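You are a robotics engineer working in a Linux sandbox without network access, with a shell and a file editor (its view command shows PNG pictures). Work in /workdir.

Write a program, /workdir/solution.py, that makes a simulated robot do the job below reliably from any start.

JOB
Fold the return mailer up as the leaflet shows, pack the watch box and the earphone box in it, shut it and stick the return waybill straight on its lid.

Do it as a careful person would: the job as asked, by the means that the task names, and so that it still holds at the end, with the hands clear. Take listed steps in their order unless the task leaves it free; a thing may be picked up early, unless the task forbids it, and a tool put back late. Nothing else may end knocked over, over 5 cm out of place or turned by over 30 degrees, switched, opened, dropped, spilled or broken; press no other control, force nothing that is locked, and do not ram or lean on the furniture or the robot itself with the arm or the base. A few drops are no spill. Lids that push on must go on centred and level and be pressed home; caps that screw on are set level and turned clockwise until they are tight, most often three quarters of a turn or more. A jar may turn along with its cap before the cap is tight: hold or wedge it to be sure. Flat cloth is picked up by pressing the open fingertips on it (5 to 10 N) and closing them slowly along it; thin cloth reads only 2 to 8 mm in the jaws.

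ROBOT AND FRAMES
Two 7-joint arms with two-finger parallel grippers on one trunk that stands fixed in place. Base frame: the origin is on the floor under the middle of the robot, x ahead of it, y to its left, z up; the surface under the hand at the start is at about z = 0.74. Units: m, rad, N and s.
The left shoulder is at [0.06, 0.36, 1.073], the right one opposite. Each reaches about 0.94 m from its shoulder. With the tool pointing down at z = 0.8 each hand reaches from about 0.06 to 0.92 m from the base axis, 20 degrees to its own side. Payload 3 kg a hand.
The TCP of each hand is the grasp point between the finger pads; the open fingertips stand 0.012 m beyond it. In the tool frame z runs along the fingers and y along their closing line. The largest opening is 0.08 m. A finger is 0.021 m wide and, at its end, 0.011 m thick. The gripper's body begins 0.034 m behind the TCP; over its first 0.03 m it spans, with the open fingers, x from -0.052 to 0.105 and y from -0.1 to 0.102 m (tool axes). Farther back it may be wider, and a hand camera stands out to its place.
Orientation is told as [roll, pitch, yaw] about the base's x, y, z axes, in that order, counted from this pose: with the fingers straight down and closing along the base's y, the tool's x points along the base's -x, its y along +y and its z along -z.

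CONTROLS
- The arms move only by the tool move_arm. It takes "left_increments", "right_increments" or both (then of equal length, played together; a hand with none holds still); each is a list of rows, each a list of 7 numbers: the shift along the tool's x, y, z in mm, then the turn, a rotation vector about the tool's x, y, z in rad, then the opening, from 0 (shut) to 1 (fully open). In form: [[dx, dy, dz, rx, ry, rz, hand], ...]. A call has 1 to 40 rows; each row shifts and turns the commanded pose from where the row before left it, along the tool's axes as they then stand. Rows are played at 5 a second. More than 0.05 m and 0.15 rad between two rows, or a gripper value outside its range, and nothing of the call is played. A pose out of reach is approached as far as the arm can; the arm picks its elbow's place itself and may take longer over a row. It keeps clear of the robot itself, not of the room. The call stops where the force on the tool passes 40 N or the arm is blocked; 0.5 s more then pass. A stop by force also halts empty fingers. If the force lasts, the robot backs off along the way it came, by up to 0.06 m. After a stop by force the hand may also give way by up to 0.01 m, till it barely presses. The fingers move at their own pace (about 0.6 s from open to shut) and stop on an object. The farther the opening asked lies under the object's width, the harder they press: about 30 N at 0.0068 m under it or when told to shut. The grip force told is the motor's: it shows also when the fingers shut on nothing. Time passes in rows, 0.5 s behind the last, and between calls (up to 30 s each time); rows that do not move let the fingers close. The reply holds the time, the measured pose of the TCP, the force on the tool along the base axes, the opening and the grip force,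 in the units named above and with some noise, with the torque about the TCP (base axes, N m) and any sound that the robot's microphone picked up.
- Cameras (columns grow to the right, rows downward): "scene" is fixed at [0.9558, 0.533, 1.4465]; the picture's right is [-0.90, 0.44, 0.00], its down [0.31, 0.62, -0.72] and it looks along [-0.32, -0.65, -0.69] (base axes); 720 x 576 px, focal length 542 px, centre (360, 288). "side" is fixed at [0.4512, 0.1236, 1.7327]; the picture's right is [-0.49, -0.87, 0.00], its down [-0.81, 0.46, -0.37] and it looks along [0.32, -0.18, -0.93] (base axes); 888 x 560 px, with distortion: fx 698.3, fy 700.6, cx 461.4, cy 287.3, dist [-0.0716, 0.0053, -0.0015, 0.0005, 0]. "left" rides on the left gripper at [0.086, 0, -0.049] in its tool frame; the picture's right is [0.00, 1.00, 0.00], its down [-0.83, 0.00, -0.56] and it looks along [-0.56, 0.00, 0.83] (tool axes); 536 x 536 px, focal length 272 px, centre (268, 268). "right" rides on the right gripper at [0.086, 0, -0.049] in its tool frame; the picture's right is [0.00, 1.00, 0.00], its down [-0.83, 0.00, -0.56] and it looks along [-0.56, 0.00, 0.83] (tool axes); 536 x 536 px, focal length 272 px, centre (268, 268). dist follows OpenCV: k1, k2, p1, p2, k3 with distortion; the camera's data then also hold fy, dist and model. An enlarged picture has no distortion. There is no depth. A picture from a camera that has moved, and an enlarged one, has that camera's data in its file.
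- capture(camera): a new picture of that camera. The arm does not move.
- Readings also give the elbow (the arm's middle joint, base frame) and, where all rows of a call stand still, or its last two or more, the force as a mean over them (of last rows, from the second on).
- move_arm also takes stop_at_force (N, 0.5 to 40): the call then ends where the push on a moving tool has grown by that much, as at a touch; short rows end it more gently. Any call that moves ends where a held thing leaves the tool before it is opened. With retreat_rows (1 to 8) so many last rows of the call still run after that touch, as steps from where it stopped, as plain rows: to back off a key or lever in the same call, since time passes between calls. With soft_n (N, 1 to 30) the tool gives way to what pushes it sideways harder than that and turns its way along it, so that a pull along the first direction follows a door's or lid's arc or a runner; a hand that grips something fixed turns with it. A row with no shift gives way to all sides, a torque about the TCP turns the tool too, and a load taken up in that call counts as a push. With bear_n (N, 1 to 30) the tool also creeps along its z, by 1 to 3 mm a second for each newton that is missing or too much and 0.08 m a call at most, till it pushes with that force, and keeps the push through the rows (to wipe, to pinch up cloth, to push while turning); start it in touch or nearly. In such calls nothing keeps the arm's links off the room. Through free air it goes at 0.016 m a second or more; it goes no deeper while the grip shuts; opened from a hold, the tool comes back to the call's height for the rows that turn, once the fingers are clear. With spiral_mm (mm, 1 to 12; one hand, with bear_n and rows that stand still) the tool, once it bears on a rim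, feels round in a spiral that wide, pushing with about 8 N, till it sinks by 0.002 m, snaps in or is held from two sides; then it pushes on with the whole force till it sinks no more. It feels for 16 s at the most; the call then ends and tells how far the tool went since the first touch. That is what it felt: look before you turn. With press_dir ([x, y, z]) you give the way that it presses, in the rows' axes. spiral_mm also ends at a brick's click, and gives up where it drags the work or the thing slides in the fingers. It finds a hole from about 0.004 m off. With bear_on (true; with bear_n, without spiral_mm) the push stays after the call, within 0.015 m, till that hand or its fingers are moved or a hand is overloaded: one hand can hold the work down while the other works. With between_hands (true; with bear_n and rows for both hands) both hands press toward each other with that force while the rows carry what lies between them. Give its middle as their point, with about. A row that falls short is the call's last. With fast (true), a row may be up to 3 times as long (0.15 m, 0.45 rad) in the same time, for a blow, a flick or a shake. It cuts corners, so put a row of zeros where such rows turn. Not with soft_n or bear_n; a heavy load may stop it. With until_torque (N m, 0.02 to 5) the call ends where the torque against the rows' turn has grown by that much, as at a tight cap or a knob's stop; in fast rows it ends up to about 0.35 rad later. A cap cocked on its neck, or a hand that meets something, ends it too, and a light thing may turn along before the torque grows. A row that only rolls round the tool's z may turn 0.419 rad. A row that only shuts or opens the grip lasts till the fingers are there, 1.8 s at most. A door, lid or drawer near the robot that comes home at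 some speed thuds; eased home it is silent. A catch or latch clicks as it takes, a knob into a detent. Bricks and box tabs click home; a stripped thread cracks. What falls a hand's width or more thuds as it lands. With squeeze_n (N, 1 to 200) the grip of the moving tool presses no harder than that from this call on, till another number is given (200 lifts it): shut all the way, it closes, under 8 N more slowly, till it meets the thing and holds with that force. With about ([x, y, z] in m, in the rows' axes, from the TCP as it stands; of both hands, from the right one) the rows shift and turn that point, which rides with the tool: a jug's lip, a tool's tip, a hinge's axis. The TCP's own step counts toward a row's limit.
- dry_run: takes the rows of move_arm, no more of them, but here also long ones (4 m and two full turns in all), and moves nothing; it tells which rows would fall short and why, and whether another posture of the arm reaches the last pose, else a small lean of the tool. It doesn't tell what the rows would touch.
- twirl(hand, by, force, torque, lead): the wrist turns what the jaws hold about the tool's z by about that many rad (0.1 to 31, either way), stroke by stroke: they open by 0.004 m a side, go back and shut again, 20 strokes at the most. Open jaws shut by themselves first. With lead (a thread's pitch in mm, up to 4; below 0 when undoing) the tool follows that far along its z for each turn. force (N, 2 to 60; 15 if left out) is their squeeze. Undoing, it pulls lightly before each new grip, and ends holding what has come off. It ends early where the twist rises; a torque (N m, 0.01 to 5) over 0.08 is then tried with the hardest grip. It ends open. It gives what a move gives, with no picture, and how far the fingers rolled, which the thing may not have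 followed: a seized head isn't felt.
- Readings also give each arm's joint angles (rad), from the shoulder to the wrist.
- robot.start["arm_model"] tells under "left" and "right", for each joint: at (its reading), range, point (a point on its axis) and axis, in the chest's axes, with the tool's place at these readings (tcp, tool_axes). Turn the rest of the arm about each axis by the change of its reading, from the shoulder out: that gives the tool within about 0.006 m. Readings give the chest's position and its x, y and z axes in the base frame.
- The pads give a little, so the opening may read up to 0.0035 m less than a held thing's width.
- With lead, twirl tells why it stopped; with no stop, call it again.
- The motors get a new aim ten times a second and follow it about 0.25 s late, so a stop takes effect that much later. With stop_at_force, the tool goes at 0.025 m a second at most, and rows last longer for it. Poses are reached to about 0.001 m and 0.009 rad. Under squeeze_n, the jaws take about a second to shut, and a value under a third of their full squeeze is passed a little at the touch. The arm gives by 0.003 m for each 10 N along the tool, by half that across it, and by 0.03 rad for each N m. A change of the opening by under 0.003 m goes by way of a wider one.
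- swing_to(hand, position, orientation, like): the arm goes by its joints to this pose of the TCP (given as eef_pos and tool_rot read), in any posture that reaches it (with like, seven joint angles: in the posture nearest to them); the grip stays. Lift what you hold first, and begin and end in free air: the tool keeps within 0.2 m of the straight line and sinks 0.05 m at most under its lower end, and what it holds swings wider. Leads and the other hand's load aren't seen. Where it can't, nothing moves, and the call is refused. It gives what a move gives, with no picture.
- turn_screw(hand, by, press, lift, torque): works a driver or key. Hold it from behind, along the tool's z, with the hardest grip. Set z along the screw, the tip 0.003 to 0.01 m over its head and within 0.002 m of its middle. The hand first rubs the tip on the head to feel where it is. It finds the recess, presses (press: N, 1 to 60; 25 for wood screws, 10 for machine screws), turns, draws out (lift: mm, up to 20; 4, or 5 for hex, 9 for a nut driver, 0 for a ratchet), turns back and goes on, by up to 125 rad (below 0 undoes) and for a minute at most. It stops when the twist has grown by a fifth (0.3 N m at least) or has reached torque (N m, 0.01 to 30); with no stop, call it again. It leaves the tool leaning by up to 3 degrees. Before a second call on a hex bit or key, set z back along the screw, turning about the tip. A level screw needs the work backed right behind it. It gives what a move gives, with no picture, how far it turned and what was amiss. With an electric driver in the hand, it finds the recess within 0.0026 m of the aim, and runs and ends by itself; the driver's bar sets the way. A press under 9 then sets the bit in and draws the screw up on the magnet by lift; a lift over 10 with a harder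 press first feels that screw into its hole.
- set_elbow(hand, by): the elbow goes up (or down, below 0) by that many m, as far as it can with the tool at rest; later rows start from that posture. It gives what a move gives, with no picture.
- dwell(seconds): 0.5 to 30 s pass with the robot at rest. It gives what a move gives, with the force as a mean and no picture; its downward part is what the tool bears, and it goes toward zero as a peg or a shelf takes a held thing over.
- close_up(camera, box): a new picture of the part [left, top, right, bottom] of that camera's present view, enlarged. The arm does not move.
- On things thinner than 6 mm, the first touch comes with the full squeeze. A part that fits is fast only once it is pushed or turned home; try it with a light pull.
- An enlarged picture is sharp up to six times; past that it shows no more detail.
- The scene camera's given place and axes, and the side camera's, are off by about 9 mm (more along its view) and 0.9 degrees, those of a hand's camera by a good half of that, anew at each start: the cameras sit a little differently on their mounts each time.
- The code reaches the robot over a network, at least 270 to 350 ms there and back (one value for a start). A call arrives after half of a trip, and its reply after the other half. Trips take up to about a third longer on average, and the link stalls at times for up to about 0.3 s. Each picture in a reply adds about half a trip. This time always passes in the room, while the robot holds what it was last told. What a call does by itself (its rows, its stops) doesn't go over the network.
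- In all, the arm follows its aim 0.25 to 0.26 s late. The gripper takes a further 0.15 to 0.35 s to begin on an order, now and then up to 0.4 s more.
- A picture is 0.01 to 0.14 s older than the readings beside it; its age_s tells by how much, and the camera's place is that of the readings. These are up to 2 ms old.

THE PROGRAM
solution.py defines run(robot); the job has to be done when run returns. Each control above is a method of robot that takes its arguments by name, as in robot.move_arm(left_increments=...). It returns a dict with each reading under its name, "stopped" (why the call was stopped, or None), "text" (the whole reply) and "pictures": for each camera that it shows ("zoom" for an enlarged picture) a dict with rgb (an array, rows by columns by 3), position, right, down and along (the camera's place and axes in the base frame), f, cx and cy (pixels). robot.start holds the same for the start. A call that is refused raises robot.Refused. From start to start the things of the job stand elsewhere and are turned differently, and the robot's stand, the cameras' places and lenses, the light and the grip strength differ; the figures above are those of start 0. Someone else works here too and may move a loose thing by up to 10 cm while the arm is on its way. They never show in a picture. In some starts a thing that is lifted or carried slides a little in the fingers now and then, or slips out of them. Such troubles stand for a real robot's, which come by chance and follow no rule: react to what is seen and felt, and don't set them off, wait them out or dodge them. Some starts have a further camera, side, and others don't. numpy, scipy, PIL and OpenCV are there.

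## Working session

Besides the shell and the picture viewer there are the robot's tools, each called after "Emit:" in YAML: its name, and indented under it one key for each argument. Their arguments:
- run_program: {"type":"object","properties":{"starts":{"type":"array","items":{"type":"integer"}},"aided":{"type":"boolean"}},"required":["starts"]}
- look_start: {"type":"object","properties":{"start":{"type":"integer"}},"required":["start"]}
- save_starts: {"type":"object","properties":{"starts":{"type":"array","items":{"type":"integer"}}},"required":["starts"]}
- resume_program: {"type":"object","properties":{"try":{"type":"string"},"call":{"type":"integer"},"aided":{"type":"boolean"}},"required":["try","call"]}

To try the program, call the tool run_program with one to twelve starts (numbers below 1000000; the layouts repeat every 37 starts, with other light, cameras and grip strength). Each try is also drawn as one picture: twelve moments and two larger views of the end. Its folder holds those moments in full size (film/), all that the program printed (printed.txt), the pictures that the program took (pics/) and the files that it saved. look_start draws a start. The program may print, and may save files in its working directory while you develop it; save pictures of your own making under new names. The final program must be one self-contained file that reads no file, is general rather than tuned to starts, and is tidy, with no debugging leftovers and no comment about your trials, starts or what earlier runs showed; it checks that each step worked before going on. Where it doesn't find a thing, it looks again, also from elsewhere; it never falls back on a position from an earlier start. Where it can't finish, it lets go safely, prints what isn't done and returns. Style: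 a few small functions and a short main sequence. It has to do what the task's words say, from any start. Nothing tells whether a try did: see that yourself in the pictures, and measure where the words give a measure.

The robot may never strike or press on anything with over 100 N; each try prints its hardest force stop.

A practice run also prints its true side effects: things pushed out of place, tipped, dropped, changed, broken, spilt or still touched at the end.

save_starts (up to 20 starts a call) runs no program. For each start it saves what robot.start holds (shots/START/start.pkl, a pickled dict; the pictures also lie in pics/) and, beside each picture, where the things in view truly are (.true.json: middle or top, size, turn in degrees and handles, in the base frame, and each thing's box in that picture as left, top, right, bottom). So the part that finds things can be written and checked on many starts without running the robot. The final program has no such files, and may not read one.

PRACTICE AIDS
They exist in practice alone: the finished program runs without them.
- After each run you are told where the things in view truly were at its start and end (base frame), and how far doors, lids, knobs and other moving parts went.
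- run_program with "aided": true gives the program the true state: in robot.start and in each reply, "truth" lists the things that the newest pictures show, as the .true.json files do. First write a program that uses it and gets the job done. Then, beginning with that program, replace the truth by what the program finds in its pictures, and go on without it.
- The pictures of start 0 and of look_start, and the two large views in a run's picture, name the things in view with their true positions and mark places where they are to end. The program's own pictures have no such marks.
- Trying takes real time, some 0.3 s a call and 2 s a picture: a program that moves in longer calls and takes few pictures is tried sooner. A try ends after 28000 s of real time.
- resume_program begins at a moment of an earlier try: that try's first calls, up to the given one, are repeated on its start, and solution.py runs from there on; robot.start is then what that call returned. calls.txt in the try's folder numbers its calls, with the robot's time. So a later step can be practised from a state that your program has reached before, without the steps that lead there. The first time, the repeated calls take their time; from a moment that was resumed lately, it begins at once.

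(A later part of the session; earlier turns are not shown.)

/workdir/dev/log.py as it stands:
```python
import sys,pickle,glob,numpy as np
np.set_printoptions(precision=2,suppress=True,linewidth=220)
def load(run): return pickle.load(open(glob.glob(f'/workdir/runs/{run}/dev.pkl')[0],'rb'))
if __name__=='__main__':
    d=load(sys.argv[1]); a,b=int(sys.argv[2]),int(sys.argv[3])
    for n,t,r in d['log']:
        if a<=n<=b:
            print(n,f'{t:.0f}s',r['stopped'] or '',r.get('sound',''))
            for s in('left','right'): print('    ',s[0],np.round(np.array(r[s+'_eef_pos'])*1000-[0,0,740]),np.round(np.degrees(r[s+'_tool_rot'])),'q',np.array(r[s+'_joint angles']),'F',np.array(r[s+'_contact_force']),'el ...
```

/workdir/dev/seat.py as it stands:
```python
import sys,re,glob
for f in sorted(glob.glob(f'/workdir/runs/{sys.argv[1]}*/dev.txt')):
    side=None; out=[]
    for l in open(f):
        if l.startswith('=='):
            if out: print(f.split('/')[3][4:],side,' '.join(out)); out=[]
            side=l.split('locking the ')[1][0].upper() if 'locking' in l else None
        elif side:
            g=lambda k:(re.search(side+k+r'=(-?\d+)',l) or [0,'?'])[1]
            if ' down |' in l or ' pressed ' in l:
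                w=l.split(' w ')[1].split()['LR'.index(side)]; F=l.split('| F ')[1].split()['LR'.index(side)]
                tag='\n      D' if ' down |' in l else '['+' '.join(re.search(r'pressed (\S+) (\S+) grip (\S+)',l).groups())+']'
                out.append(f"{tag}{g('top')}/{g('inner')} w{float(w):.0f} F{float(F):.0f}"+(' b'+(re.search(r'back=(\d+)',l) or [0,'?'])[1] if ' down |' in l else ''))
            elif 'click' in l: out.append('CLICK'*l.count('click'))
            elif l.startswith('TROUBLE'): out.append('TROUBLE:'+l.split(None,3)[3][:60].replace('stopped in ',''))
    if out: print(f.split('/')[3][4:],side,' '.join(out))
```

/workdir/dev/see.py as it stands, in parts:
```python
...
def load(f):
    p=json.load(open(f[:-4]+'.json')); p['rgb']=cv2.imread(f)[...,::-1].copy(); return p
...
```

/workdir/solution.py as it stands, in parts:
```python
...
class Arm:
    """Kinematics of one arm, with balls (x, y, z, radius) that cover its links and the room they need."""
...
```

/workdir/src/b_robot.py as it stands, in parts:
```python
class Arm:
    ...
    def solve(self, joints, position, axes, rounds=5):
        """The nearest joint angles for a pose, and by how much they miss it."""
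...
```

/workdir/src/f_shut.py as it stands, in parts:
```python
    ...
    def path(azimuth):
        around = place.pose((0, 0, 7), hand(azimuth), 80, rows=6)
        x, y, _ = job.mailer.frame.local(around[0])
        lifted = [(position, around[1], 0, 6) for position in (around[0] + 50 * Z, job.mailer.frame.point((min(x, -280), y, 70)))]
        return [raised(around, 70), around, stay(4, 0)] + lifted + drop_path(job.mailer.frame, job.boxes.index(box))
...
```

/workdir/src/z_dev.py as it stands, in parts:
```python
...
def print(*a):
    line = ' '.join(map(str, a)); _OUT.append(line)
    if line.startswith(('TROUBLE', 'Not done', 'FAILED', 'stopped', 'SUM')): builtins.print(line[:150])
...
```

View /tmp/m.png

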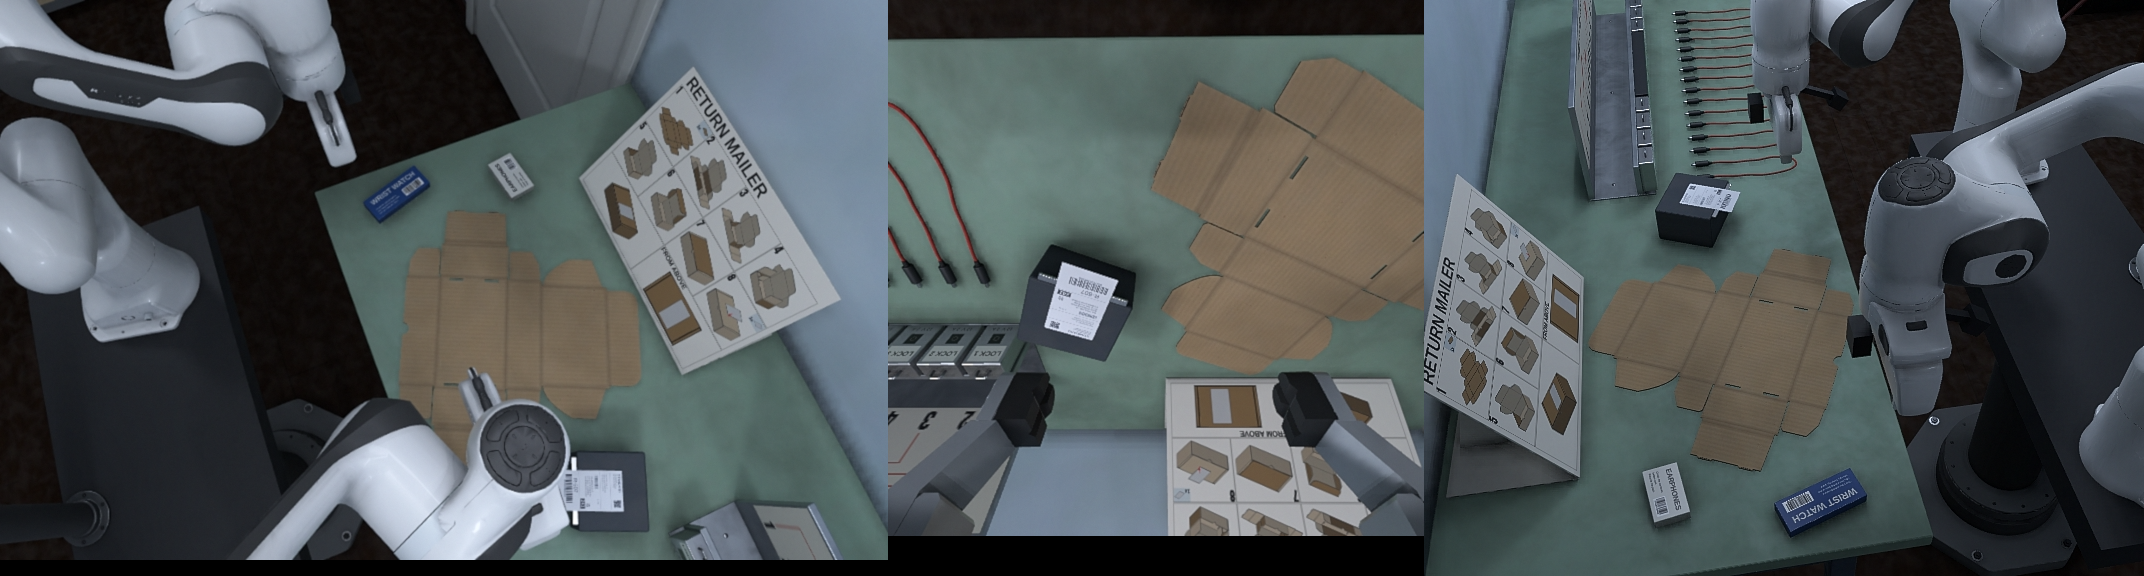

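```bash
cd /workdir; python3 - <<'E'
import json,numpy as np,cv2
def ray(cam,u,v):
    c=json.load(open(f'/workdir/shots/3/pics/000_{cam}.json'))
    if 'dist' in c:
        K=np.array([[c['f'],0,c['cx']],[0,c['fy'],c['cy']],[0,0,1]]); x,y=cv2.undistortPoints(np.array([[[u,v]]],float),K,np.array(c['dist']))[0,0]
    else: x,y=(u-c['cx'])/c['f'],(v-c['cy'])/c['f']
    r=x*np.array(c['right'])+y*np.array(c['down'])+np.array(c['along'])
    return np.array(c['position'])*1000, r/np.linalg.norm(r)
def tri(*rs):
    A=sum(np.eye(3)-np.outer(r,r) for p,r in rs); b=sum((np.eye(3)-np.outer(r,r))@p for p,r in rs); X=np.linalg.solve(A,b)
    return (X-[385,438,740]).round(), [np.linalg.norm(np.cross(X-p,r)).round() for p,r in rs]
print('board top', tri(ray('side',812,503),ray('scene',144,107)))
print('board foot', tri(ray('side',737,503),ray('scene',168,198)))
print('base front', tri(ray('side',670,530),ray('scene',233,197)))
print('leaflet top right', tri(ray('side',840,300),ray('scene',32,175)))
print('leaflet foot right', tri(ray('side',683,374),ray('scene',160,277)))
print('leaflet foot left', tri(ray('side',580,180),ray('scene',156,478)))
E
for s in 11 20; do echo "#### $s"; grep -v "moved? " runs/070_start$s/dev.txt | cut -c1-260 | sed -n '/laying the waybill/,$p'; done
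```

```text
board top (array([ 481., -817.,  222.]), [np.float64(7.0), np.float64(7.0)])
board foot (array([ 476., -820.,    1.]), [np.float64(8.0), np.float64(8.0)])
base front (array([ 349., -813.,   -7.]), [np.float64(12.0), np.float64(12.0)])
leaflet top right (array([ 644., -593.,  261.]), [np.float64(8.0), np.float64(8.0)])
leaflet foot right (array([ 492., -590.,    5.]), [np.float64(9.0), np.float64(9.0)])
leaflet foot left (array([ 495., -171.,    0.]), [np.float64(8.0), np.float64(8.0)])
#### 11
== 1170s #486 laying the waybill on the lid [ 500.6 -116.3  -89.6] 285.0 285.0929386759549
  1193s pinched | Rinner=98 Rtop=81 Ltop=81 Louter=90 Router=90 Rwing=90 front=84 Rfear=90 lid=91 tuck=88 | M [ 501. -117.    0.] -90.0 0 | F 0.0 0.0 w 79.9 0.4
   label [-1.   1.2 91. ] -0.850772344269771 6 age 0
   held [-6.3 -6.   1.4] 0.69 true [-6.  -5.6 -4.4] -32.0 64
   label [ -1.2  32.5 154. ] -0.6978735344085294 61 age 0
  1223s laid | Rinner=98 Linner=98 Rtop=81 Ltop=81 Louter=90 Lwing=103 Lfear=90 back=91 front=86 Rfear=90 lid=91 tuck=89 | M [ 501. -117.    0.] -90.0 0 | F 0.0 1.0 w 79.9 24.3
   label [ -5.3 -53.5 127. ] 1.3021264655914706 61 age 0
== 1223s #513 pressing the waybill on [ 501.5 -117.6  -89.3] 285.0 285.0929386759549
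  1254s stuck | Rinner=98 Linner=98 Rtop=81 Ltop=81 Louter=90 Router=90 Lwing=103 Rwing=90 Lfear=90 back=91 front=86 Rfear=90 lid=91 tuck=88 | M [ 506. -115.    0.] -88.0 0 | F 1.0 1.0 w 79.9 0.0
   label [146.4  74.2 -66. ] 167.03185683689128 0 age 0
   packed? waybill [21.5 68.9  0. ] -25 0.19 err [-10.8 124.8 -12.4]
  1282s stuck | Rinner=98 Linner=98 Rtop=81 Ltop=81 Louter=90 Router=90 Lwing=103 Rwing=90 Lfear=90 back=91 front=86 Rfear=90 lid=91 tuck=88 | M [ 507. -115.    0.] -88.0 0 | F 0.0 1.0 w 79.9 0.0
   label [146.6  74.  -66. ] 167.06512360460107 0 age 0
   packed? waybill [20.8 70.   0. ] -24 0.19 err [ -9.6 125.6 -11.2]
  1310s stuck | Rinner=98 Linner=98 Rtop=81 Ltop=81 Louter=90 Router=90 Lwing=103 Rwing=90 Lfear=90 back=91 front=86 Rfear=90 lid=91 tuck=88 | M [ 507. -115.    0.] -88.0 0 | F 1.0 0.0 w 79.9 0.0
   label [146.5  74.  -66. ] 167.0931591944044 0 age 0
   packed? waybill [19.7 70.2  0. ] -15 0.18 err [ -9.3 126.6  -2.3]
  1339s stuck | Rinner=98 Linner=98 Rtop=81 Ltop=81 Louter=90 Router=90 Lwing=103 Rwing=90 Lfear=90 back=91 front=86 Rfear=90 lid=91 tuck=88 | M [ 507. -115.    0.] -88.0 0 | F 1.0 1.0 w 79.9 0.0
   label [146.5  73.7 -66. ] 167.06228925345664 0 age 0
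   packed? waybill [20.1 70.3  0. ] -17 0.18 err [ -9.  126.1  -4.2]
Not done: pressing the waybill on
  1344s end | Rinner=98 Linner=98 Rtop=81 Ltop=81 Louter=90 Router=90 Rwing=90 Lfear=90 back=91 Rfear=90 lid=91 | M [ 507. -115.    0.] -88.0 0 | F 0.0 1.0 w 79.9 80.1
#### 20
== 1451s #602 laying the waybill on the lid [505.8  -0.8 -87.4] 332.0 438.2637164964471
  1451s see waybill  err [-3.2 -1.1  0.2]  cpu 0.5
   ! 1477s #614 stopped in row 9 (right hand): the force on the tool passed its limit at 40 N (the readings are from after the stop); the commanded pose is now the measured one
TROUBLE 1477s #614 stopped in row 9 (right hand): the force on the tool passed its limit at 40 N (the readings are from after the stop); the commanded pose is now the measured one ['stick_waybill:1308', 'move:266']
  1477s at trouble | Rinner=99 Rtop=80 Linner=100 Router=90 Ltop=79 Louter=90 front=84 tuck=88 | M [506.   1.   0.] -87.0 0 | F 1.0 1.0 w 79.9 35.4
  1487s see waybill  err [-3.2 -1.3  0.4]  cpu 0.7
  1515s pinched | Rinner=99 Rtop=80 Linner=100 Router=90 Ltop=79 Louter=90 front=84 tuck=88 | M [506.   1.   0.] -87.0 0 | F 0.0 15.0 w 79.9 0.6
   label [-0.7 10.3 89. ] -0.44712496691686 0 age 0
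   held [ 0.1 -0.8  0.9] 0.96 true [ 1.4 -0.9 -4. ] 149.0 116
   label [ -0.9  31.7 153. ] 0.34034811160690026 61 age 0
  1556s laid | Rinner=99 Rtop=80 Linner=100 Router=90 Ltop=79 Rwing=89 Louter=90 Rfear=90 Lfear=90 back=91 front=84 lid=91 tuck=88 | M [508.   1.   0.] -89.0 0 | F 0.0 1.0 w 79.9 23.7
   label [ 0.7  2.6 64. ] -0.6596518883930997 2 age 0
== 1556s #660 pressing the waybill on [505.4   0.6 -87.3] 332.0 438.2637164964471
  1585s stuck | Rinner=99 Rtop=80 Linner=100 Router=90 Ltop=79 Rwing=89 Louter=90 Lfear=90 Lwing=101 back=91 front=84 lid=91 tuck=88 | M [508.   1.   0.] -89.0 0 | F 0.0 0.0 w 79.9 0.0
   label [-1.6 -0.2 -2. ] 0.6107841496823454 2 age 0
   packed? waybill [-0.8 -0.1  0. ] 0 0.92 err [-0.7 -0.5 -0.7]
  1591s end | Rinner=99 Rtop=80 Linner=100 Router=90 Ltop=79 Rwing=89 Louter=90 Rfear=90 Lfear=90 | M [508.   1.   0.] -89.0 0 | F 1.0 1.0 w 79.9 80.2
```

```bash
cd /workdir; for d in runs/06[3-9]_start* runs/070_start*; do [ -f $d/dev.txt ] && grep -q pinched $d/dev.txt && { echo "## $d $(sed -n '/laying the waybill/,$p' $d/dev.txt | grep -E "^   (label|held)|see waybill|s pinched" | sed 's/.*pinched.*| F/F/; s/age 0//; s/cpu.*//' | head -7 | python3 -c "
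import sys,re
print(' '.join(re.sub(r'(\d\.\d)\d+',r'\1',' '.join(l.split())) for l in sys.stdin))")"; }; done | cut -c1-330
```

```text
## runs/066_start21 F 0.0 3.0 w 80.0 0.5 label [ -2.1 -5.5 100. ] -0.3 48 label [ -3.3 -39.9 227. ] -0.3 62 label [ -0.7 26.9 156. ] -0.0 62 label [-2.3 -4. 64. ] 0.9 2 label [-3.4 -2.6 -2. ] 0.8 2
## runs/067_start14 F 0.0 3.0 w 79.7 0.1 label [ -1.8 -7.1 102. ] -0.1 54 held [-4.2 -0.5 0.4] 0.9 true [-2.4 1.1 -4.8] -31.0 64 label [ -0.9 32.8 152. ] 0.1 61 label [-0.3 3.8 65. ] 0.1 2 label [ 1. 2.3 -2. ] -0.5 2
## runs/067_start17 F 0.0 0.0 w 79.6 0.6 label [-1.8 1.7 91. ] 0.1 4 held [-6.3 -3.4 1.4] 0.9 true [-6. -4.2 -3.9] -31.0 63 label [ 1.8 32.3 154. ] -0.0 61 label [-1.2 0.3 64. ] -0.0 2 label [ 0.9 1. -2. ] -1.3 2
## runs/067_start23 F 0.0 4.0 w 79.9 0.6 label [ 1.1 -15.1 107. ] 0.9 79 held [4.7 6.3 0.1] 0.0 true [-0.2 1.3 -4.4] -30.0 64 label [ -0.8 32.1 154. ] 1.1 61 label [-0.7 -7.9 64. ] 1.1 4 label [ 0.4 0.5 -2. ] 1.2 2
## runs/067_start26 F 0.0 6.0 w 79.4 0.4 label [ 0.2 -6.1 102. ] 0.2 54 held [ 0.4 -0.1 1.6] 0.9 true [ 1.9 0.6 -3.6] -30.0 64 label [ -0.1 30.9 154. ] -0.4 61 label [ 0.2 1.9 64. ] -0.4 2 label [ 0.7 2. -2. ] -0.5 2
## runs/067_start5 F 0.0 7.0 w 80.0 0.6 label [ -0.5 -6.6 103. ] -0.1 55 held [-1.9 0.1 0.3] 0.9 true [ 0.2 0.6 -3.7] -31.0 64 label [ 0.7 32.1 153. ] -0.1 61 label [-0.4 -4.9 64. ] 0.8 2 label [ 2. 2.5 -2. ] -0.2 2
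## runs/067_start7 F 0.0 0.0 w 80.1 0.3 label [ 0.3 0.2 92. ] -0.2 7 held [-7.9 -6.1 1.6] 0.9 true [-6.6 -6.2 -3.1] 150.0 116 label [ -0. 32.7 153. ] 0.7 61 label [ 0.4 7.6 65. ] -1.2 3 label [-0.9 3.5 -2. ] -1.0 2
## runs/067_start9 F 0.0 0.0 w 79.9 0.5 label [-0.8 2. 90. ] 0.2 4 held [-5.4 -1.7 0.4] 0.9 true [-4.1 -2. -2.5] -31.0 64 label [ 2. 30.5 156. ] -0.3 61 label [ 1.1 -9.5 64. ] 1.6 2 label [ -1.4 -12.5 -2. ] 0.9 2
## runs/070_start0 F 0.0 4.0 w 80.0 0.5 label [ 0.6 -9. 102. ] -0.1 54 held [-2.7 -2.1 1.1] 0.9 true [-1.9 -1.3 -2.9] -31.0 64 label [ 1. 31.9 153. ] -360.4 61 label [-1.2 2.9 64. ] -360.4 2 label [-0.7 2. -2. ] -360.6 2
## runs/070_start1 F 0.0 9.0 w 80.1 0.3 label [ 0.1 -8.6 103. ] 0.0 56 held [-4. 0.6 0.7] 0.9 true [-2.2 -0.1 -6.9] -31.0 64 label [ 4.3 31.8 152. ] -0.4 61 label [ 2.7 -53.2 64. ] 5.5 2 label [ 3.8 3.5 -2. ] 0.0 2
## runs/070_start11 F 0.0 0.0 w 79.9 0.4 label [-1. 1.2 91. ] -0.8 6 held [-6.3 -6. 1.4] 0.6 true [-6. -5.6 -4.4] -32.0 64 label [ -1.2 32.5 154. ] -0.6 61 label [ -5.3 -53.5 127. ] 1.3 61 label [146.4 74.2 -66. ] 167.0 0 label [146.6 74. -66. ] 167.0 0
## runs/070_start12 F 0.0 4.0 w 80.0 0.6 label [ -0.3 -7.7 102. ] -0.2 54 held [-2.8 -0.9 1. ] 0.9 true [-1.2 -1. -4.4] -31.0 64 label [ 2. 33.7 153. ] -0.6 61 label [ 0.7 4.7 64. ] -0.6 1 label [ 0.4 0.9 -2. ] -0.9 2
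## runs/070_start2 F 1.0 9.0 w 79.8 0.2 label [ 0.1 7.6 89. ] 0.2 0 held [ 0. -1. 1.2] 0.9 true [ 2. -0.9 -4. ] -30.0 64 label [ 0.6 30.5 155. ] -0.1 61 label [ 0.6 -0.5 64. ] -0.1 3 label [ 0.7 0.6 -2. ] -0.2 3
## runs/070_start20 1451s see waybill err [-3.2 -1.1 0.2] 1487s see waybill err [-3.2 -1.3 0.4] F 0.0 15.0 w 79.9 0.6 label [-0.7 10.3 89. ] -0.4 0 held [ 0.1 -0.8 0.9] 0.9 true [ 1.4 -0.9 -4. ] 149.0 116 label [ -0.9 31.7 153. ] 0.3 61 label [ 0.7 2.6 64. ] -0.6 2
## runs/070_start21 F 0.0 3.0 w 79.8 0.6 label [-0.5 4.8 89. ] -0.0 0 held [-5.6 -3. 2.7] 0.4 true [-4.4 -1.3 -4.9] -31.0 64 label [ -1.9 29.9 156. ] 0.0 61 label [ 0.2 -22.1 64. ] -1.9 2 label [-0.6 -2.4 -2. ] -0.3 2
## runs/070_start3 F 0.0 3.0 w 79.9 0.2 label [ -0.1 -8.4 102. ] 0.4 54 held [-2.9 -1.2 -0. ] 0.9 true [-3. -0.5 -3.5] -31.0 64 label [ 1.5 31.6 153. ] 0.3 61 label [ 0.2 4.6 66. ] 0.3 2 label [ 1.3 0.8 -2. ] 0.3 1
## runs/070_start31 F 0.0 1.0 w 79.8 0.6 label [ 0.6 3.6 89. ] 0.3 0 held [-2.5 -3.5 1.2] 0.9 true [-2.3 -3.9 -3.6] -30.0 64 label [ -0.7 31.8 154. ] -0.5 61 label [-1.5 3.8 65. ] 0.4 1 label [ 0.3 -1.3 -2. ] -0.2 1
```

```bash
cd /workdir; cat /tmp/s2.py | head -30; python3 dev/log.py 070_start11 486 513 | grep -v "^     l" | cut -c1-150; sed -n 487,514p runs/070_start11/calls.txt | cut -c1-80
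```

```text
import sys; sys.path.insert(0,'/workdir/dev')
from rep import *
rows=[]
for spec in sys.argv[1:]:
    r,n,name=spec.split(':'); r='067_start'+r if r.isdigit() else r
    t=[t for t in tracks(r,name) if t['n']==int(n)][0]; V=views(r,t); m=mk(t,t['after'])
    if name=='mailer': T=true_mailer(t)
    else:
        u=t['truth'][{'waybill':'return waybill'}.get(name,name)]; T=mk(t,{**t['after'],'x':u['centre'][0]*1000,'y':u['centre'][1]*1000,'yaw':u['yaw']})
    show(V,[T,m],m.colour,cols=4,w=380,crop=(200 if name=='mailer' else 130,0)); rows.append(cv2.imread('/tmp/m.png'))
    print(spec,[v.camera for v in V],[round(S.Match([v],T).agreement(),2) for v in V if v.local(np.vstack(T.solids()))[:,2].min()>20])
cv2.imwrite('/tmp/m.png',np.vstack(rows))
487 1184s  
     r [ 426. -438.  115.] [ 48.  39. -34.] q [-0.17  0.29 -0.39  2.47  0.99  1.32 -0.43] F [-0.2  0.4  1. ] elbow [ 0.21 -0.42  1.35]
492 1193s  
     r [ 450. -427.   99.] [ 48.  39. -34.] q [-0.16  0.36 -0.35  2.42  1.04  1.3  -0.43] F [-0.5  0.6 -0.3] elbow [ 0.24 -0.42  1.34]
497 1199s  
     r [ 425. -436.  269.] [ 47.  39. -34.] q [-0.19 -0.14 -0.41  2.5   0.79  1.46 -0.07] F [ 0.1  0.  -0.6] elbow [ 0.09 -0.4   1.4 ]
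498 1202s  
     r [510. -17. 200.] [30.  0. -0.] q [ 0.38  0.17  0.22  2.29  0.85  0.53 -0.12] F [-0.6  1.  -0.8] elbow [ 0.18 -0.29  1.37]
503 1210s  
     r [ 514. -114.  191.] [ 46.  38. -56.] q [ 0.23  0.07  0.17  2.51  1.98  0.64 -0.13] F [ 0.  -0.2  0.9] elbow [ 0.15 -0.33  1.38]
508 1221s  
     r [ 457. -114.   95.] [ 47.  38. -56.] q [ 0.24  0.25  0.17  2.59  2.26  0.75 -0.5 ] F [-0.5  0.2  0.5] elbow [ 0.21 -0.31  1.36]
509 1223s  
     r [ 437. -115.  170.] [ 46.  38. -56.] q [ 0.27 -0.04  0.21  2.71  2.17  0.67 -0.28] F [0.1 0.  0.7] elbow [ 0.12 -0.33  1.39]
487 1184.0 s move_arm
488 1184.4 s capture
489 1184.9 s capture
490 1185.3 s capture
491 1185.8 s capture
492 1192.8 s move_arm
493 1193.1 s capture
494 1193.6 s capture
495 1194.0 s capture
496 1194.5 s capture
497 1198.7 s move_arm
498 1202.0 s move_arm
499 1202.3 s capture
500 1203.0 s capture
501 1203.4 s capture
502 1203.9 s capture
503 1209.5 s move_arm
504 1209.8 s capture
505 1210.3 s capture
506 1210.8 s capture
507 1211.5 s capture
508 1221.0 s move_arm
509 1223.4 s move_arm
510 1223.7 s capture
511 1224.3 s capture
512 1224.8 s capture
513 1225.3 s capture
514 1232.2 s move_arm
```

```bash
cd /workdir; grep -E "^==|~|TROUBLE|slide" runs/070_start6/dev.txt | head -24 | cut -c1-220; echo; for s in 2 20 3 0 12 1 21 31; do echo "#### $s"; grep -A1 -E "TROUBLE" runs/070_start$s/dev.txt | grep -v "^--" | sed 's/(the readings are from after the stop); the commanded pose is now the measured one//' | cut -c1-250; done
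```

```text
== 0s #0 finding the things
== 12s #10 raising the front wall [ 507.5 -124.5 -116.7] 385.0 240.53302329044328
   slide -1 [(15, (35, 1, 1)), (15, (35, -1, 1))]
   slide -1 [(15, (35, 1, 1)), (15, (35, -1, 1))]
== 136s #63 creasing the back wall [ 481.3 -129.9  -94.9] 385.0 240.53302329044328
   ~ 171s earphone box moved [773.   1. 749.  39.] -> [800.  10. 749.  30.]
== 206s #92 raising the back wall [ 528.2 -119.8  -89.8] 385.0 240.53302329044328
== 286s #122 folding the left ears [511.6 -77.2 -93.3] 385.0 240.53302329044328
== 416s #177 raising the left wall [527.1 -81.2 -89.1] 385.0 240.53302329044328
== 455s #188 locking the left wall [528.1 -81.6 -89.4] 385.0 240.53302329044328
TROUBLE 504s #201 stopped in row 16 (left hand): the force on the tool passed its limit at 40 N (the readings are from after the stop); the commanded pose is now the measured one ['roll_side_wall:1088', 'seat_tabs:1106',
== 588s #236 folding the right ears [523.9 -79.2 -88.5] 385.0 240.53302329044328
== 688s #279 raising the right wall [544.9  -8.2 -89.9] 385.0 240.53302329044328
== 723s #289 locking the right wall [543.2  -8.2 -89.7] 385.0 240.53302329044328
== 788s #303 packing the earphone box [543.3  -8.3 -89.7] 385.0 240.53302329044328
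TROUBLE 820s #318 the arm finds no way ['pack:1166', 'draw_nearer:1155', 'approach:726', 'go:357', 'leap:339']
TROUBLE 830s #324 the arm finds no way ['pack:1166', 'draw_nearer:1155', 'approach:726', 'go:357', 'leap:339']
TROUBLE 842s #331 the arm finds no way ['pack:1166', 'draw_nearer:1155', 'approach:726', 'go:357', 'leap:339']
TROUBLE 853s #337 the arm finds no way ['pack:1166', 'draw_nearer:1155', 'approach:726', 'go:357', 'leap:339']

#### 2
TROUBLE 203s #98 the arms cannot make this move ['raise_back_wall:957', 'carry:845', 'hold:834', 'approach:726', 'go:359', 'leap:340', 'move:250']
  203s at trouble | front=45 | M [386.  -1.   1.] -93.0 0 | F 1.0 0.0 w 59.9 79.9
TROUBLE 233s #111 the arms cannot make this move ['raise_back_wall:957', 'carry:845', 'hold:834', 'approach:726', 'go:359', 'leap:340', 'move:250']
  233s at trouble | front=45 | M [386.  -1.   1.] -93.0 0 | F 1.0 1.0 w 59.8 79.9
TROUBLE 678s #291 stopped in row 17 (left hand): the force on the tool passed its limit at 40 N  ['roll_side_wall:1088', 'seat_tabs:1106', 'move:266']
  678s at trouble | Linner=94 Ltop=86 Louter=90 Lbear=90 Lfear=90 back=84 front=89 | M [486.   7.   1.] -92.0 0 | F 35.0 4.0 w 9.6 2.7
TROUBLE 1027s #434 the earphone box is not in the jaws ['pack:1171']
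  1027s at trouble | Linner=94 Ltop=85 Louter=90 Lbear=90 Lfear=90 back=90 Rtop=88 | M [505.  -9.   0.] -90.0 0 | F 23.0 0.0 w 0.1 79.8
#### 20
TROUBLE 627s #271 stopped in row 15 (left hand): the force on the tool passed its limit at 48 N  ['roll_side_wall:1088', 'seat_tabs:1106', 'move:266']
  627s at trouble | Linner=109 Ltop=71 Louter=90 Lbear=90 Lfear=90 back=85 front=89 | M [531.   8.   1.] -88.0 0 | F 4.0 4.0 w 8.9 2.9
TROUBLE 1317s #544 the mailer has been moved ['fold_wing:1217', 'hold:834', 'approach:728']
  1317s at trouble | Rinner=99 Rtop=80 Linner=100 Rbear=90 Router=90 Ltop=79 Rwing=103 Louter=90 Rfear=90 Lfear=90 front=88 | M [511.   0.   0.] -87.0 0 | F 1.0 1.0 w 79.7 59.9
TROUBLE 1477s #614 stopped in row 9 (right hand): the force on the tool passed its limit at 40 N  ['stick_waybill:1308', 'move:266']
  1477s at trouble | Rinner=99 Rtop=80 Linner=100 Router=90 Ltop=79 Louter=90 front=84 tuck=88 | M [506.   1.   0.] -87.0 0 | F 1.0 1.0 w 79.9 35.4
#### 3
TROUBLE 418s #159 stopped in row 14 (left hand): the force on the tool passed its limit at 40 N  ['roll_side_wall:1088', 'seat_tabs:1106', 'move:266']
  418s at trouble | Lfear=90 back=84 Linner=100 Ltop=81 Louter=90 Lbear=90 front=88 | M [526.  58.   1.] -90.0 0 | F 1.0 1.0 w 9.3 2.8
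TROUBLE 476s #187 stopped in row 6 (left hand): the force on the tool passed its limit at 40 N  ['roll_side_wall:1085', 'visit:362', 'go:354', 'move:266']
  476s at trouble | Rbear=-5 back=86 front=88 | M [524.  59.   1.] -90.0 0 | F 1.0 0.0 w 79.7 2.3
TROUBLE 664s #262 stopped in row 12 (left hand): the held thing left the tool; the commanded pose is now the measured one ['raise_side_wall:1052', 'move:266']
  664s at trouble | Linner=99 Ltop=81 Louter=90 Lbear=90 front=88 tuck=17 | M [548. 175.   0.] -91.0 0 | F 1.0 1.0 w 0.2 0.2
#### 0
TROUBLE 624s #237 stopped in row 2 (left hand): the held thing left the tool; the commanded pose is now the measured one ['roll_side_wall:1088', 'seat_tabs:1100', 'move:266']
  624s at trouble | Lbear=90 back=83 Louter=90 Ltop=71 Linner=109 front=88 Lfear=90 | M [559. -71.   1.] -90.0 1 | F 3.0 3.0 w 9.3 2.8
#### 12
TROUBLE 466s #185 stopped in row 2 (left hand): the held thing left the tool; the commanded pose is now the measured one ['roll_side_wall:1088', 'seat_tabs:1100', 'move:266']
  466s at trouble | back=83 Lfear=90 Louter=89 Ltop=67 Linner=100 front=89 Lbear=89 | M [525.  -1.   1.] -90.0 0 | F 2.0 2.0 w 22.7 2.7
TROUBLE 550s #225 stopped in row 20 (left hand): the arm was blocked (arm near the other arm); the commanded pose is now the measured one ['roll_side_wall:1085', 'visit:363', 'move:266']
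  550s at trouble | back=74 Lfear=89 Louter=86 Ltop=42 Linner=57 front=88 Lbear=88 | M [526.  -1.   1.] -90.0 1 | F 1.0 1.0 w 45.5 2.7
#### 1
#### 21
#### 31
```

```bash
cd /workdir; python3 dev/seat.py 070 | cut -c1-250; grep -E "click" runs/070_start*/dev.txt | cut -c1-110 | head -50
```

```text
start0 L 
      D80/89 w18 F4 b83 TROUBLE:row 2 (left hand): the held thing left the tool;  
      D61/108 w19 F4 b82 [0 29.5 20.7]64/116 w9 F3 [10 19.7 5.0]73/107 w9 F13 CLICKCLICK [10 18.5 5.4]81/99 w10 F16
start0 R 
      D91/73 w20 F3 b? [0 31.4 29.6]70/110 w9 F5 CLICKCLICK [10 19.0 5.4]85/95 w10 F18
start1 L 
      D98/64 w20 F6 b86 [0 32.4 25.5]86/79 w18 F4 [10 20.6 9.7]82/86 w19 F19 [10 19.2 9.8]81/87 w19 F20 [0 27.8 37.5]70/110 w9 F5 [10 21.8 36.8]70/110 w9 F24 [10 21.6 37.1]71/109 w9 F28 [0 27.7 37.0]75/105 w9 F7 CLICKCLICK [8 18.5 6.0]88/93 w10 F21
start1 R 
      D95/67 w20 F6 b? [0 31.1 31.3]85/80 w17 F5 [10 19.7 0.0]69/109 w17 F17 [10 19.1 0.1]69/109 w17 F21 [0 26.9 36.7]70/110 w9 F6 [10 20.1 37.2]71/110 w9 F18 [10 20.3 37.7]71/109 w9 F21 [0 27.1 36.9]71/109 w9 F7 [8 20.4 36.9]72/108 w9 F23 [8 20.2 36
start11 L 
      D89/75 w20 F5 b84 [0 30.9 19.6]76/93 w15 F4 [10 19.8 3.1]73/100 w15 F18 [10 18.8 3.8]73/99 w15 F21 [0 27.7 26.0]73/107 w9 F5 [10 20.8 26.1]74/106 w9 F21 [10 20.3 26.1]77/103 w9 F25 [0 28.0 26.0]77/103 w9 F6 [8 20.3 26.1]79/102 w9 F27 CLICKCLICK
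start11 R 
      D?/69 w20 F5 b85 [0 31.1 19.4]?/80 w18 F5 [10 19.7 4.5]?/90 w18 F17 [10 19.3 4.9]?/90 w18 F22 [0 27.8 26.2]?/104 w9 F6 CLICKCLICK [10 19.0 4.1]?/100 w10 F16
start12 L 
      D76/95 w18 F1 b83 TROUBLE:row 2 (left hand): the held thing left the tool;  TROUBLE:row 20 (left hand): the arm was blocked (arm near 
      D61/107 w17 F3 b82 [0 29.9 19.0]63/117 w9 F3 [10 22.1 19.6]66/113 w9 F26 [10 20.8 19.9]71/109 w9 F27 [0 28.4 27.6]70/110 w9 F4 [10 20.9 27.4]71/109 w9 F22 [10 20.9 27.1]71/109 w9 F27 [0 28.2 28.3]71/109 w9 F4 CLICKCLICK [8 18.4 6.5]80/101 w9 F2
start12 R 
      D92/71 w20 F6 b? [0 32.1 38.8]70/110 w9 F7 CLICKCLICK [10 19.3 7.0]81/99 w9 F16
start2 L 
      D97/64 w21 F5 b86 [0 30.7 18.5]91/72 w19 F5 [10 19.9 9.2]85/81 w20 F20 [10 18.5 9.2]85/82 w21 F23 [0 30.0 15.5]79/90 w18 F3 [10 19.1 2.2]76/96 w17 F19 [10 18.6 3.0]76/95 w17 F20 [0 28.5 22.8]70/110 w9 F5 TROUBLE:row 17 (left hand): the force on
      D86/94 w17 F1 b91
start2 R 
      D98/63 w21 F8 b? [0 31.6 23.3]92/71 w19 F8 [10 20.6 9.6]85/81 w20 F19 [10 19.3 8.9]84/82 w20 F21 [0 27.8 23.1]70/110 w9 F5 [10 21.5 23.0]74/106 w9 F22 CLICKCLICK [10 19.1 3.4]88/92 w10 F20
start20 L 
      D89/75 w19 F4 b85 [0 32.5 39.9]69/111 w9 F6 TROUBLE:row 15 (left hand): the force on the tool passed  
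      D36/113 w24 F21 b77 [0 36.7 32.4]47/117 w16 F20 [10 19.9 2.3]67/105 w16 F19 [10 18.5 1.4]73/99 w16 F24 [0 25.4 40.2]70/110 w9 F6 [10 19.8 40.0]70/110 w9 F27 [10 19.8 40.0]70/110 w9 F32 [0 27.2 39.4]70/110 w9 F6 [8 19.8 39.9]70/110 w9 F26 [8 20.
      D76/103 w18 F1 b90 [0 29.1 34.0]77/103 w9 F2 CLICKCLICK [10 19.5 10.5]80/100 w9 F19
start20 R 
      D98/64 w20 F9 b? [0 32.3 29.2]88/78 w17 F7 [10 18.9 3.7]77/94 w17 F16 [10 18.8 3.3]77/94 w17 F17 [0 27.9 40.0]70/110 w9 F7 [10 20.3 40.0]71/109 w9 F23 [10 20.3 40.5]71/109 w9 F25 [0 26.9 40.6]71/109 w9 F6 CLICKCLICK [8 19.5 7.4]80/100 w10 F19
start21 L 
      D90/74 w20 F4 b84 [0 31.5 17.4]80/88 w16 F5 [10 18.9 2.6]74/97 w17 F19 [10 18.4 3.2]75/96 w17 F22 [0 28.2 24.1]69/111 w9 F5 CLICKCLICK [10 19.0 6.3]80/101 w9 F18
start21 R 
      D88/76 w20 F7 b? [0 31.2 24.2]70/110 w9 F5 CLICKCLICK [10 18.6 3.4]83/97 w10 F12
start3 L 
      D94/68 w20 F4 b85 [0 32.2 25.4]71/109 w9 F7 TROUBLE:row 14 (left hand): the force on the tool passed  TROUBLE:row 6 (left hand): the force on the tool passed i 
      D81/99 w18 F1 b84
start3 R 
      D92/72 w20 F7 b? [0 33.0 39.4]70/110 w9 F6 CLICKCLICK [10 19.0 7.4]81/99 w10 F17
start31 L 
      D79/90 w19 F2 b84 [0 29.3 29.7]72/108 w9 F0 CLICKCLICK [10 18.6 5.8]80/100 w10 F17
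start31 R 
      D96/66 w20 F7 b? [0 32.6 20.0]85/81 w17 F4 [10 19.8 5.3]78/91 w18 F17 [10 19.0 5.8]78/91 w18 F17 [0 28.5 30.2]71/109 w9 F6 CLICKCLICK [10 18.8 6.1]82/99 w10 F14
start34 L 
      D98/64 w21 F7 b86 [0 32.2 29.6]89/76 w18 F6 [10 20.2 9.3]82/86 w20 F19 [10 19.4 9.4]82/86 w20 F23 [0 27.0 36.3]76/104 w9 F5 [10 21.1 35.9]77/104 w9 F23 [10 21.0 36.2]77/103 w9 F29 [0 28.9 36.1]79/102 w9 F7 CLICKCLICK [8 20.5 35.9]80/101 w9 F30
start34 R 
      D97/64 w20 F8 b? [0 31.8 32.4]83/84 w16 F5 [10 19.9 3.1]76/96 w17 F17 [10 18.8 4.0]76/96 w17 F21 [0 27.6 36.4]75/106 w9 F7 [10 19.8 36.7]76/104 w9 F17 [10 19.8 36.2]76/104 w9 F21 [0 27.8 36.2]76/105 w9 F7 CLICKCLICK [8 18.4 6.2]90/90 w10 F22
start6 L 
      D88/77 w19 F4 b84 [0 30.6 28.8]78/103 w9 F1 TROUBLE:row 16 (left hand): the force on the tool passed  
      D83/96 w18 F1 b86
start6 R 
      D97/65 w21 F6 b? [0 31.8 26.0]82/85 w17 F5 [10 19.2 3.6]77/93 w18 F17 [10 18.7 4.2]77/93 w18 F20 [0 27.2 29.0]75/105 w9 F6 [10 20.1 28.9]76/104 w9 F18 [10 19.8 28.7]78/102 w9 F20 [0 27.0 29.3]79/101 w9 F6 CLICKCLICK [8 19.6 28.8]80/100 w9 F25
runs/070_start0/dev.txt:   > 723s #277 heard: click, click
runs/070_start0/dev.txt:   > 918s #349 heard: click, click
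runs/070_start1/dev.txt:   > 458s #170 heard: click, click
runs/070_start1/dev.txt:   > 704s #252 heard: click, click
runs/070_start11/dev.txt:   > 539s #221 heard: click, click
runs/070_start11/dev.txt:   > 745s #297 heard: click, click
runs/070_start12/dev.txt:   > 668s #269 heard: click, click
runs/070_start12/dev.txt:   > 857s #341 heard: click, click
runs/070_start2/dev.txt:   > 970s #407 heard: click, click
runs/070_start20/dev.txt:   > 834s #342 heard: click, click
runs/070_start20/dev.txt:   > 1054s #422 heard: click, click
runs/070_start21/dev.txt:   > 684s #278 heard: click, click
runs/070_start21/dev.txt:   > 886s #351 heard: click, click
runs/070_start3/dev.txt:   > 765s #300 heard: click, click
runs/070_start31/dev.txt:   > 497s #198 heard: click, click
runs/070_start31/dev.txt:   > 687s #265 heard: click, click
runs/070_start34/dev.txt:   > 660s #278 heard: click, click
runs/070_start34/dev.txt:   > 885s #357 heard: click, click
runs/070_start6/dev.txt:   > 783s #302 heard: click, click
```

```bash
cd /workdir; python3 - <<'E'
import sys; sys.path.insert(0,'dev')
from log import *
for s in (0,1,2,3,6,11,12,20,21,31,34):
    d=load(f'070_start{s}'); prev={}
    out=[]
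    for n,t,r in d['log']:
        for sd in ('left','right'):
            rows=r['args'].get(sd+'_increments')
            w=r[sd+'_grip_width']*1000
            if rows and len(rows)==19 and 5<rows[-1][6]*80<22 and abs(rows[0][6]-rows[-1][6])<1e-6 and prev.get(sd,(0,0))[1]>15 and rows[0][:3]==[0,0,0] and prev[sd][0]<11:
                out.append(f"{sd[0]} w{prev[sd][0]:.1f} f{prev[sd][1]:.0f} ask{rows[-1][6]*80:.1f} -> w{w:.1f} f{r[sd+'_gripper_force']:.0f} F{np.linalg.norm(r[sd+'_contact_force']):.0f}{' CLICK' if any('click' in l for l in r['extra']) else ''}{' STOP' if r['stopped'] else ''}")
            prev[sd]=(w,r[sd+'_gripper_force'])
    print(s,' | '.join(out))
E
```

```text
0 l w8.7 f21 ask8.1 -> w9.4 f5 F18 | r w9.1 f30 ask8.5 -> w9.8 f5 F19 CLICK
1 l w8.8 f38 ask8.2 -> w8.7 f37 F24 | l w8.6 f37 ask8.0 -> w9.6 f6 F20 CLICK | r w9.1 f37 ask8.5 -> w9.1 f37 F19 | r w9.1 f37 ask8.5 -> w9.1 f37 F23 | r w9.1 f37 ask8.5 -> w9.1 f37 F24 | r w9.1 f37 ask8.5 -> w9.1 f37 F28
2 l w9.0 f23 ask8.4 -> w9.6 f4 F4 CLICK STOP | r w9.1 f23 ask8.5 -> w9.1 f23 F21
3 l w8.8 f25 ask8.2 -> w9.3 f8 F1 CLICK STOP | r w8.6 f39 ask8.0 -> w9.6 f7 F15 CLICK
6 l w9.2 f29 ask8.6 -> w9.7 f4 F1 CLICK STOP | r w9.2 f29 ask8.6 -> w9.2 f29 F17 | r w9.3 f29 ask8.7 -> w9.2 f29 F27 CLICK
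11 l w9.1 f26 ask8.5 -> w9.1 f26 F22 | l w9.2 f26 ask8.6 -> w9.2 f26 F27 | r w8.9 f26 ask8.3 -> w9.6 f4 F17 CLICK
12 l w8.8 f19 ask8.2 -> w8.8 f20 F26 | l w8.7 f28 ask8.1 -> w8.7 f27 F21 | l w8.7 f28 ask8.1 -> w9.3 f6 F22 CLICK | r w8.6 f39 ask8.0 -> w9.2 f7 F16 CLICK
20 l w8.8 f40 ask8.2 -> w8.9 f40 F4 STOP | l w8.9 f40 ask8.3 -> w8.9 f40 F26 | l w8.9 f39 ask8.3 -> w8.9 f40 F27 | l w8.9 f40 ask8.3 -> w8.9 f40 F27 | l w9.0 f40 ask8.4 -> w8.9 f40 F30 | l w8.8 f34 ask8.2 -> w9.1 f10 F19 CLICK | r w8.8 f40 ask8.2 -> w8.7 f40 F23 | r w8.7 f41 ask8.1 -> w9.8 f7 F19 CLICK
21 l w8.7 f24 ask8.1 -> w9.3 f6 F18 CLICK | r w9.1 f24 ask8.5 -> w9.7 f3 F12 CLICK
31 l w8.8 f30 ask8.2 -> w9.6 f6 F18 CLICK | r w8.8 f30 ask8.2 -> w9.7 f6 F12 CLICK
34 l w9.0 f36 ask8.4 -> w9.0 f36 F22 | l w9.0 f36 ask8.4 -> w9.0 f36 F35 CLICK | r w9.1 f36 ask8.5 -> w8.6 f37 F18 | r w8.9 f36 ask8.3 -> w9.7 f6 F23 CLICK
```

```bash
cd /workdir; cat > /tmp/h.py <<'E'
import sys; sys.path.insert(0,'/workdir/dev'); sys.path.insert(0,'/workdir')
from log import *
import solution as S
st=pickle.load(open("/workdir/shots/35/start.pkl",'rb'))
arm=S.Arm(st,1); print(arm.limits.T)
for s in (0,1,2,3,6,11,12,20,21,31,34,35):
    d=load(f'070_start{s}'); seen=set()
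    for n,t,r in d['log']:
        for sd,k in (('left',-1),('right',1)):
            q=np.array(r[sd+'_joint angles']); p=np.array(r[sd+'_eef_pos'])*1000
            if (q[3]>2.85 or q[5]<0.05 or abs(q[0])>2) and sd+'_increments' in r['args']:
                step=[v['step'] for kk,v in sorted(d['states'].items()) if kk<n][-1]
                if (step,sd) not in seen: print(s,n,step[:22],sd[0],(p-[0,0,740]).round(),'r',round(np.hypot(p[0]-60,p[1]+360*k)),q); seen.add((step,sd))
E
python3 /tmp/h.py
```

```text
[[-2.9 -1.7 -2.9  0.1 -2.9 -0.6 -3.6]
 [ 2.9  1.7  2.9  3.   2.9  3.1  2.1]]
2 27 raising the front wall l [338. 188. 115.] r 327 [ 0.6 -0.2 -0.1  3.  -0.3  0.2 -0.6]
2 97 creasing the back wall l [247.  90. 262.] r 329 [ 0.9 -0.3  0.4  2.6  2.6 -0.5 -3.1]
2 144 raising the back wall l [330.  82. 112.] r 388 [-1.2 -0.1  2.2  2.8  1.1  0.  -1.7]
2 252 raising the left wall r [356. -69.  92.] r 415 [ 1.1  0.2 -0.1  2.7  1.1  0.  -1.7]
2 485 packing the watch box l [385. 331.  91.] r 326 [-0.7 -0.1  0.8  2.9  0.2  0.2  0.1]
6 180 raising the left wall r [ 438. -163.  145.] r 426 [ 2.   0.3 -1.3  2.6  2.4  0.1 -3.2]
6 271 folding the right ears r [ 583. -120.   47.] r 575 [ 1.2  0.7 -0.5  2.1  1.7  0.  -0.9]
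12 25 raising the front wall r [ 317. -154.  114.] r 329 [-1.3  0.4  1.8  2.9 -0.8  0.4  0.5]
12 187 locking the left wall r [456. -82.  55.] r 483 [ 0.   0.5  0.4  2.5 -1.1  0.  -0.1]
12 421 packing the watch box l [384. 282.  90.] r 333 [-0.1 -0.   0.3  2.9  0.   0.2 -1.9]
20 149 folding the left ears r [381. -64.  93.] r 437 [ 1.2  0.2 -0.3  2.6  1.2  0.  -1.7]
20 606 laying the waybill on  r [ 347. -306.  116.] r 292 [ 0.7 -0.   0.   2.9 -1.3  1.1  0.5]
21 253 raising the left wall r [439. -92. 145.] r 464 [ 1.8  0.4 -1.   2.4  2.4  0.  -3.1]
31 237 folding the right ears r [ 585. -131.   48.] r 572 [ 1.2  0.8 -0.6  2.1  1.7  0.  -1. ]
34 26 raising the front wall l [337. 158. 116.] r 343 [ 0.5 -0.1  0.1  2.9 -0.2  0.3 -0.6]
35 122 folding the left ears r [ 383. -175.   91.] r 372 [ 2.8 -0.2 -2.2  3.   0.4 -0.3 -1.4]
```

```bash
cd /workdir; python3 - <<'E'
import sys; sys.path.insert(0,'dev')
from log import *
for s in (0,1,2,3,11,12,20,21,31):
    d=load(f'070_start{s}'); k=[kk for kk,v in d['states'].items() if v['step'].startswith('laying')][0]
    for n,t,r in d['log']:
        rows=r['args'].get('right_increments')
        if n>k and rows and len(rows) in range(26,33) and rows[-1][6]==0 and abs(rows[0][6]-.45)<.01:
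            tr={x['name']:x for x in r.get('truth',[])}
            print(s,n,len(rows),(np.array(r['right_eef_pos'])*1000-[0,0,740]).round(),np.degrees(r['right_tool_rot']).round(),'F',np.array(r['right_contact_force']),'T',np.array(r['right_torque']),r['extra'][1:],[(np.array(v['centre'])*1000,v['yaw']) for kk,v in tr.items() if 'feeder' in kk])
E
grep "~.*feeder" runs/070_start*/dev.txt
```

```text
0 516 28 [ 707. -414.  100.] [ 48.  39. -44.] F [ 1.4 -0.1  1.8] T [-0.1   0.04  0.07] [] [(array([ 776., -402.,  777.]), -79.0)]
1 437 28 [ 482. -328.  100.] [ 48.  38. -22.] F [3.1 2.2 9.7] T [ 0.23 -0.16 -0.08] [] [(array([ 541., -292.,  777.]), -57.0)]
2 607 28 [ 364. -362.  101.] [ 48.  39. -33.] F [5.8 2.6 6.3] T [ 0.26 -0.24  0.08] ['stops so far: 1, the hardest at 40 N'] [(array([ 427., -339.,  777.]), -68.0)]
3 462 28 [ 596. -245.  100.] [ 48.  39. -79.] F [ 0.8 -0.5  3.1] T [ 0.   -0.08 -0.01] ['stops so far: 2, the hardest at 40 N'] [(array([ 658., -273.,  777.]), -113.0)]
11 492 28 [ 450. -427.   99.] [ 48.  39. -34.] F [-0.5  0.6 -0.3] T [-0.02  0.   -0.02] [] [(array([ 512., -404.,  777.]), -69.0)]
12 542 28 [ 467. -336.  100.] [ 48.  39. -47.] F [2.8 1.4 2.8] T [ 0.09 -0.11 -0.02] ['stops so far: 1'] [(array([ 536., -328.,  777.]), -82.0)]
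20 614 28 [ 372. -306.   79.] [-47.  39.  59.] F [0.8 0.3 0. ] T [-0.01 -0.02  0.  ] ['stops so far: 2, the hardest at 48 N'] [(array([ 444., -299.,  777.]), -87.0)]
20 634 28 [ 375. -307.  102.] [-49.  38.  58.] F [ 8.7 -5.2 11.7] T [ 0.23 -0.45  0.11] ['stops so far: 2, the hardest at 48 N'] [(array([ 444., -299.,  777.]), -87.0)]
21 546 28 [ 673. -248.  100.] [ 48.  39. -45.] F [1.3 0.2 3. ] T [ 0.01 -0.1  -0.1 ] [] [(array([ 740., -237.,  777.]), -80.0)]
31 418 28 [ 503. -486.  100.] [ 47.  39. -65.] F [0.5 0.3 0.4] T [-0.01 -0.01 -0.02] [] [(array([ 570., -499.,  777.]), -99.0)]
runs/070_start20/dev.txt:   ~ 254s label feeder moved [ 439. -283.  777.  -75.] -> [ 443. -293.  777.  -83.]
```

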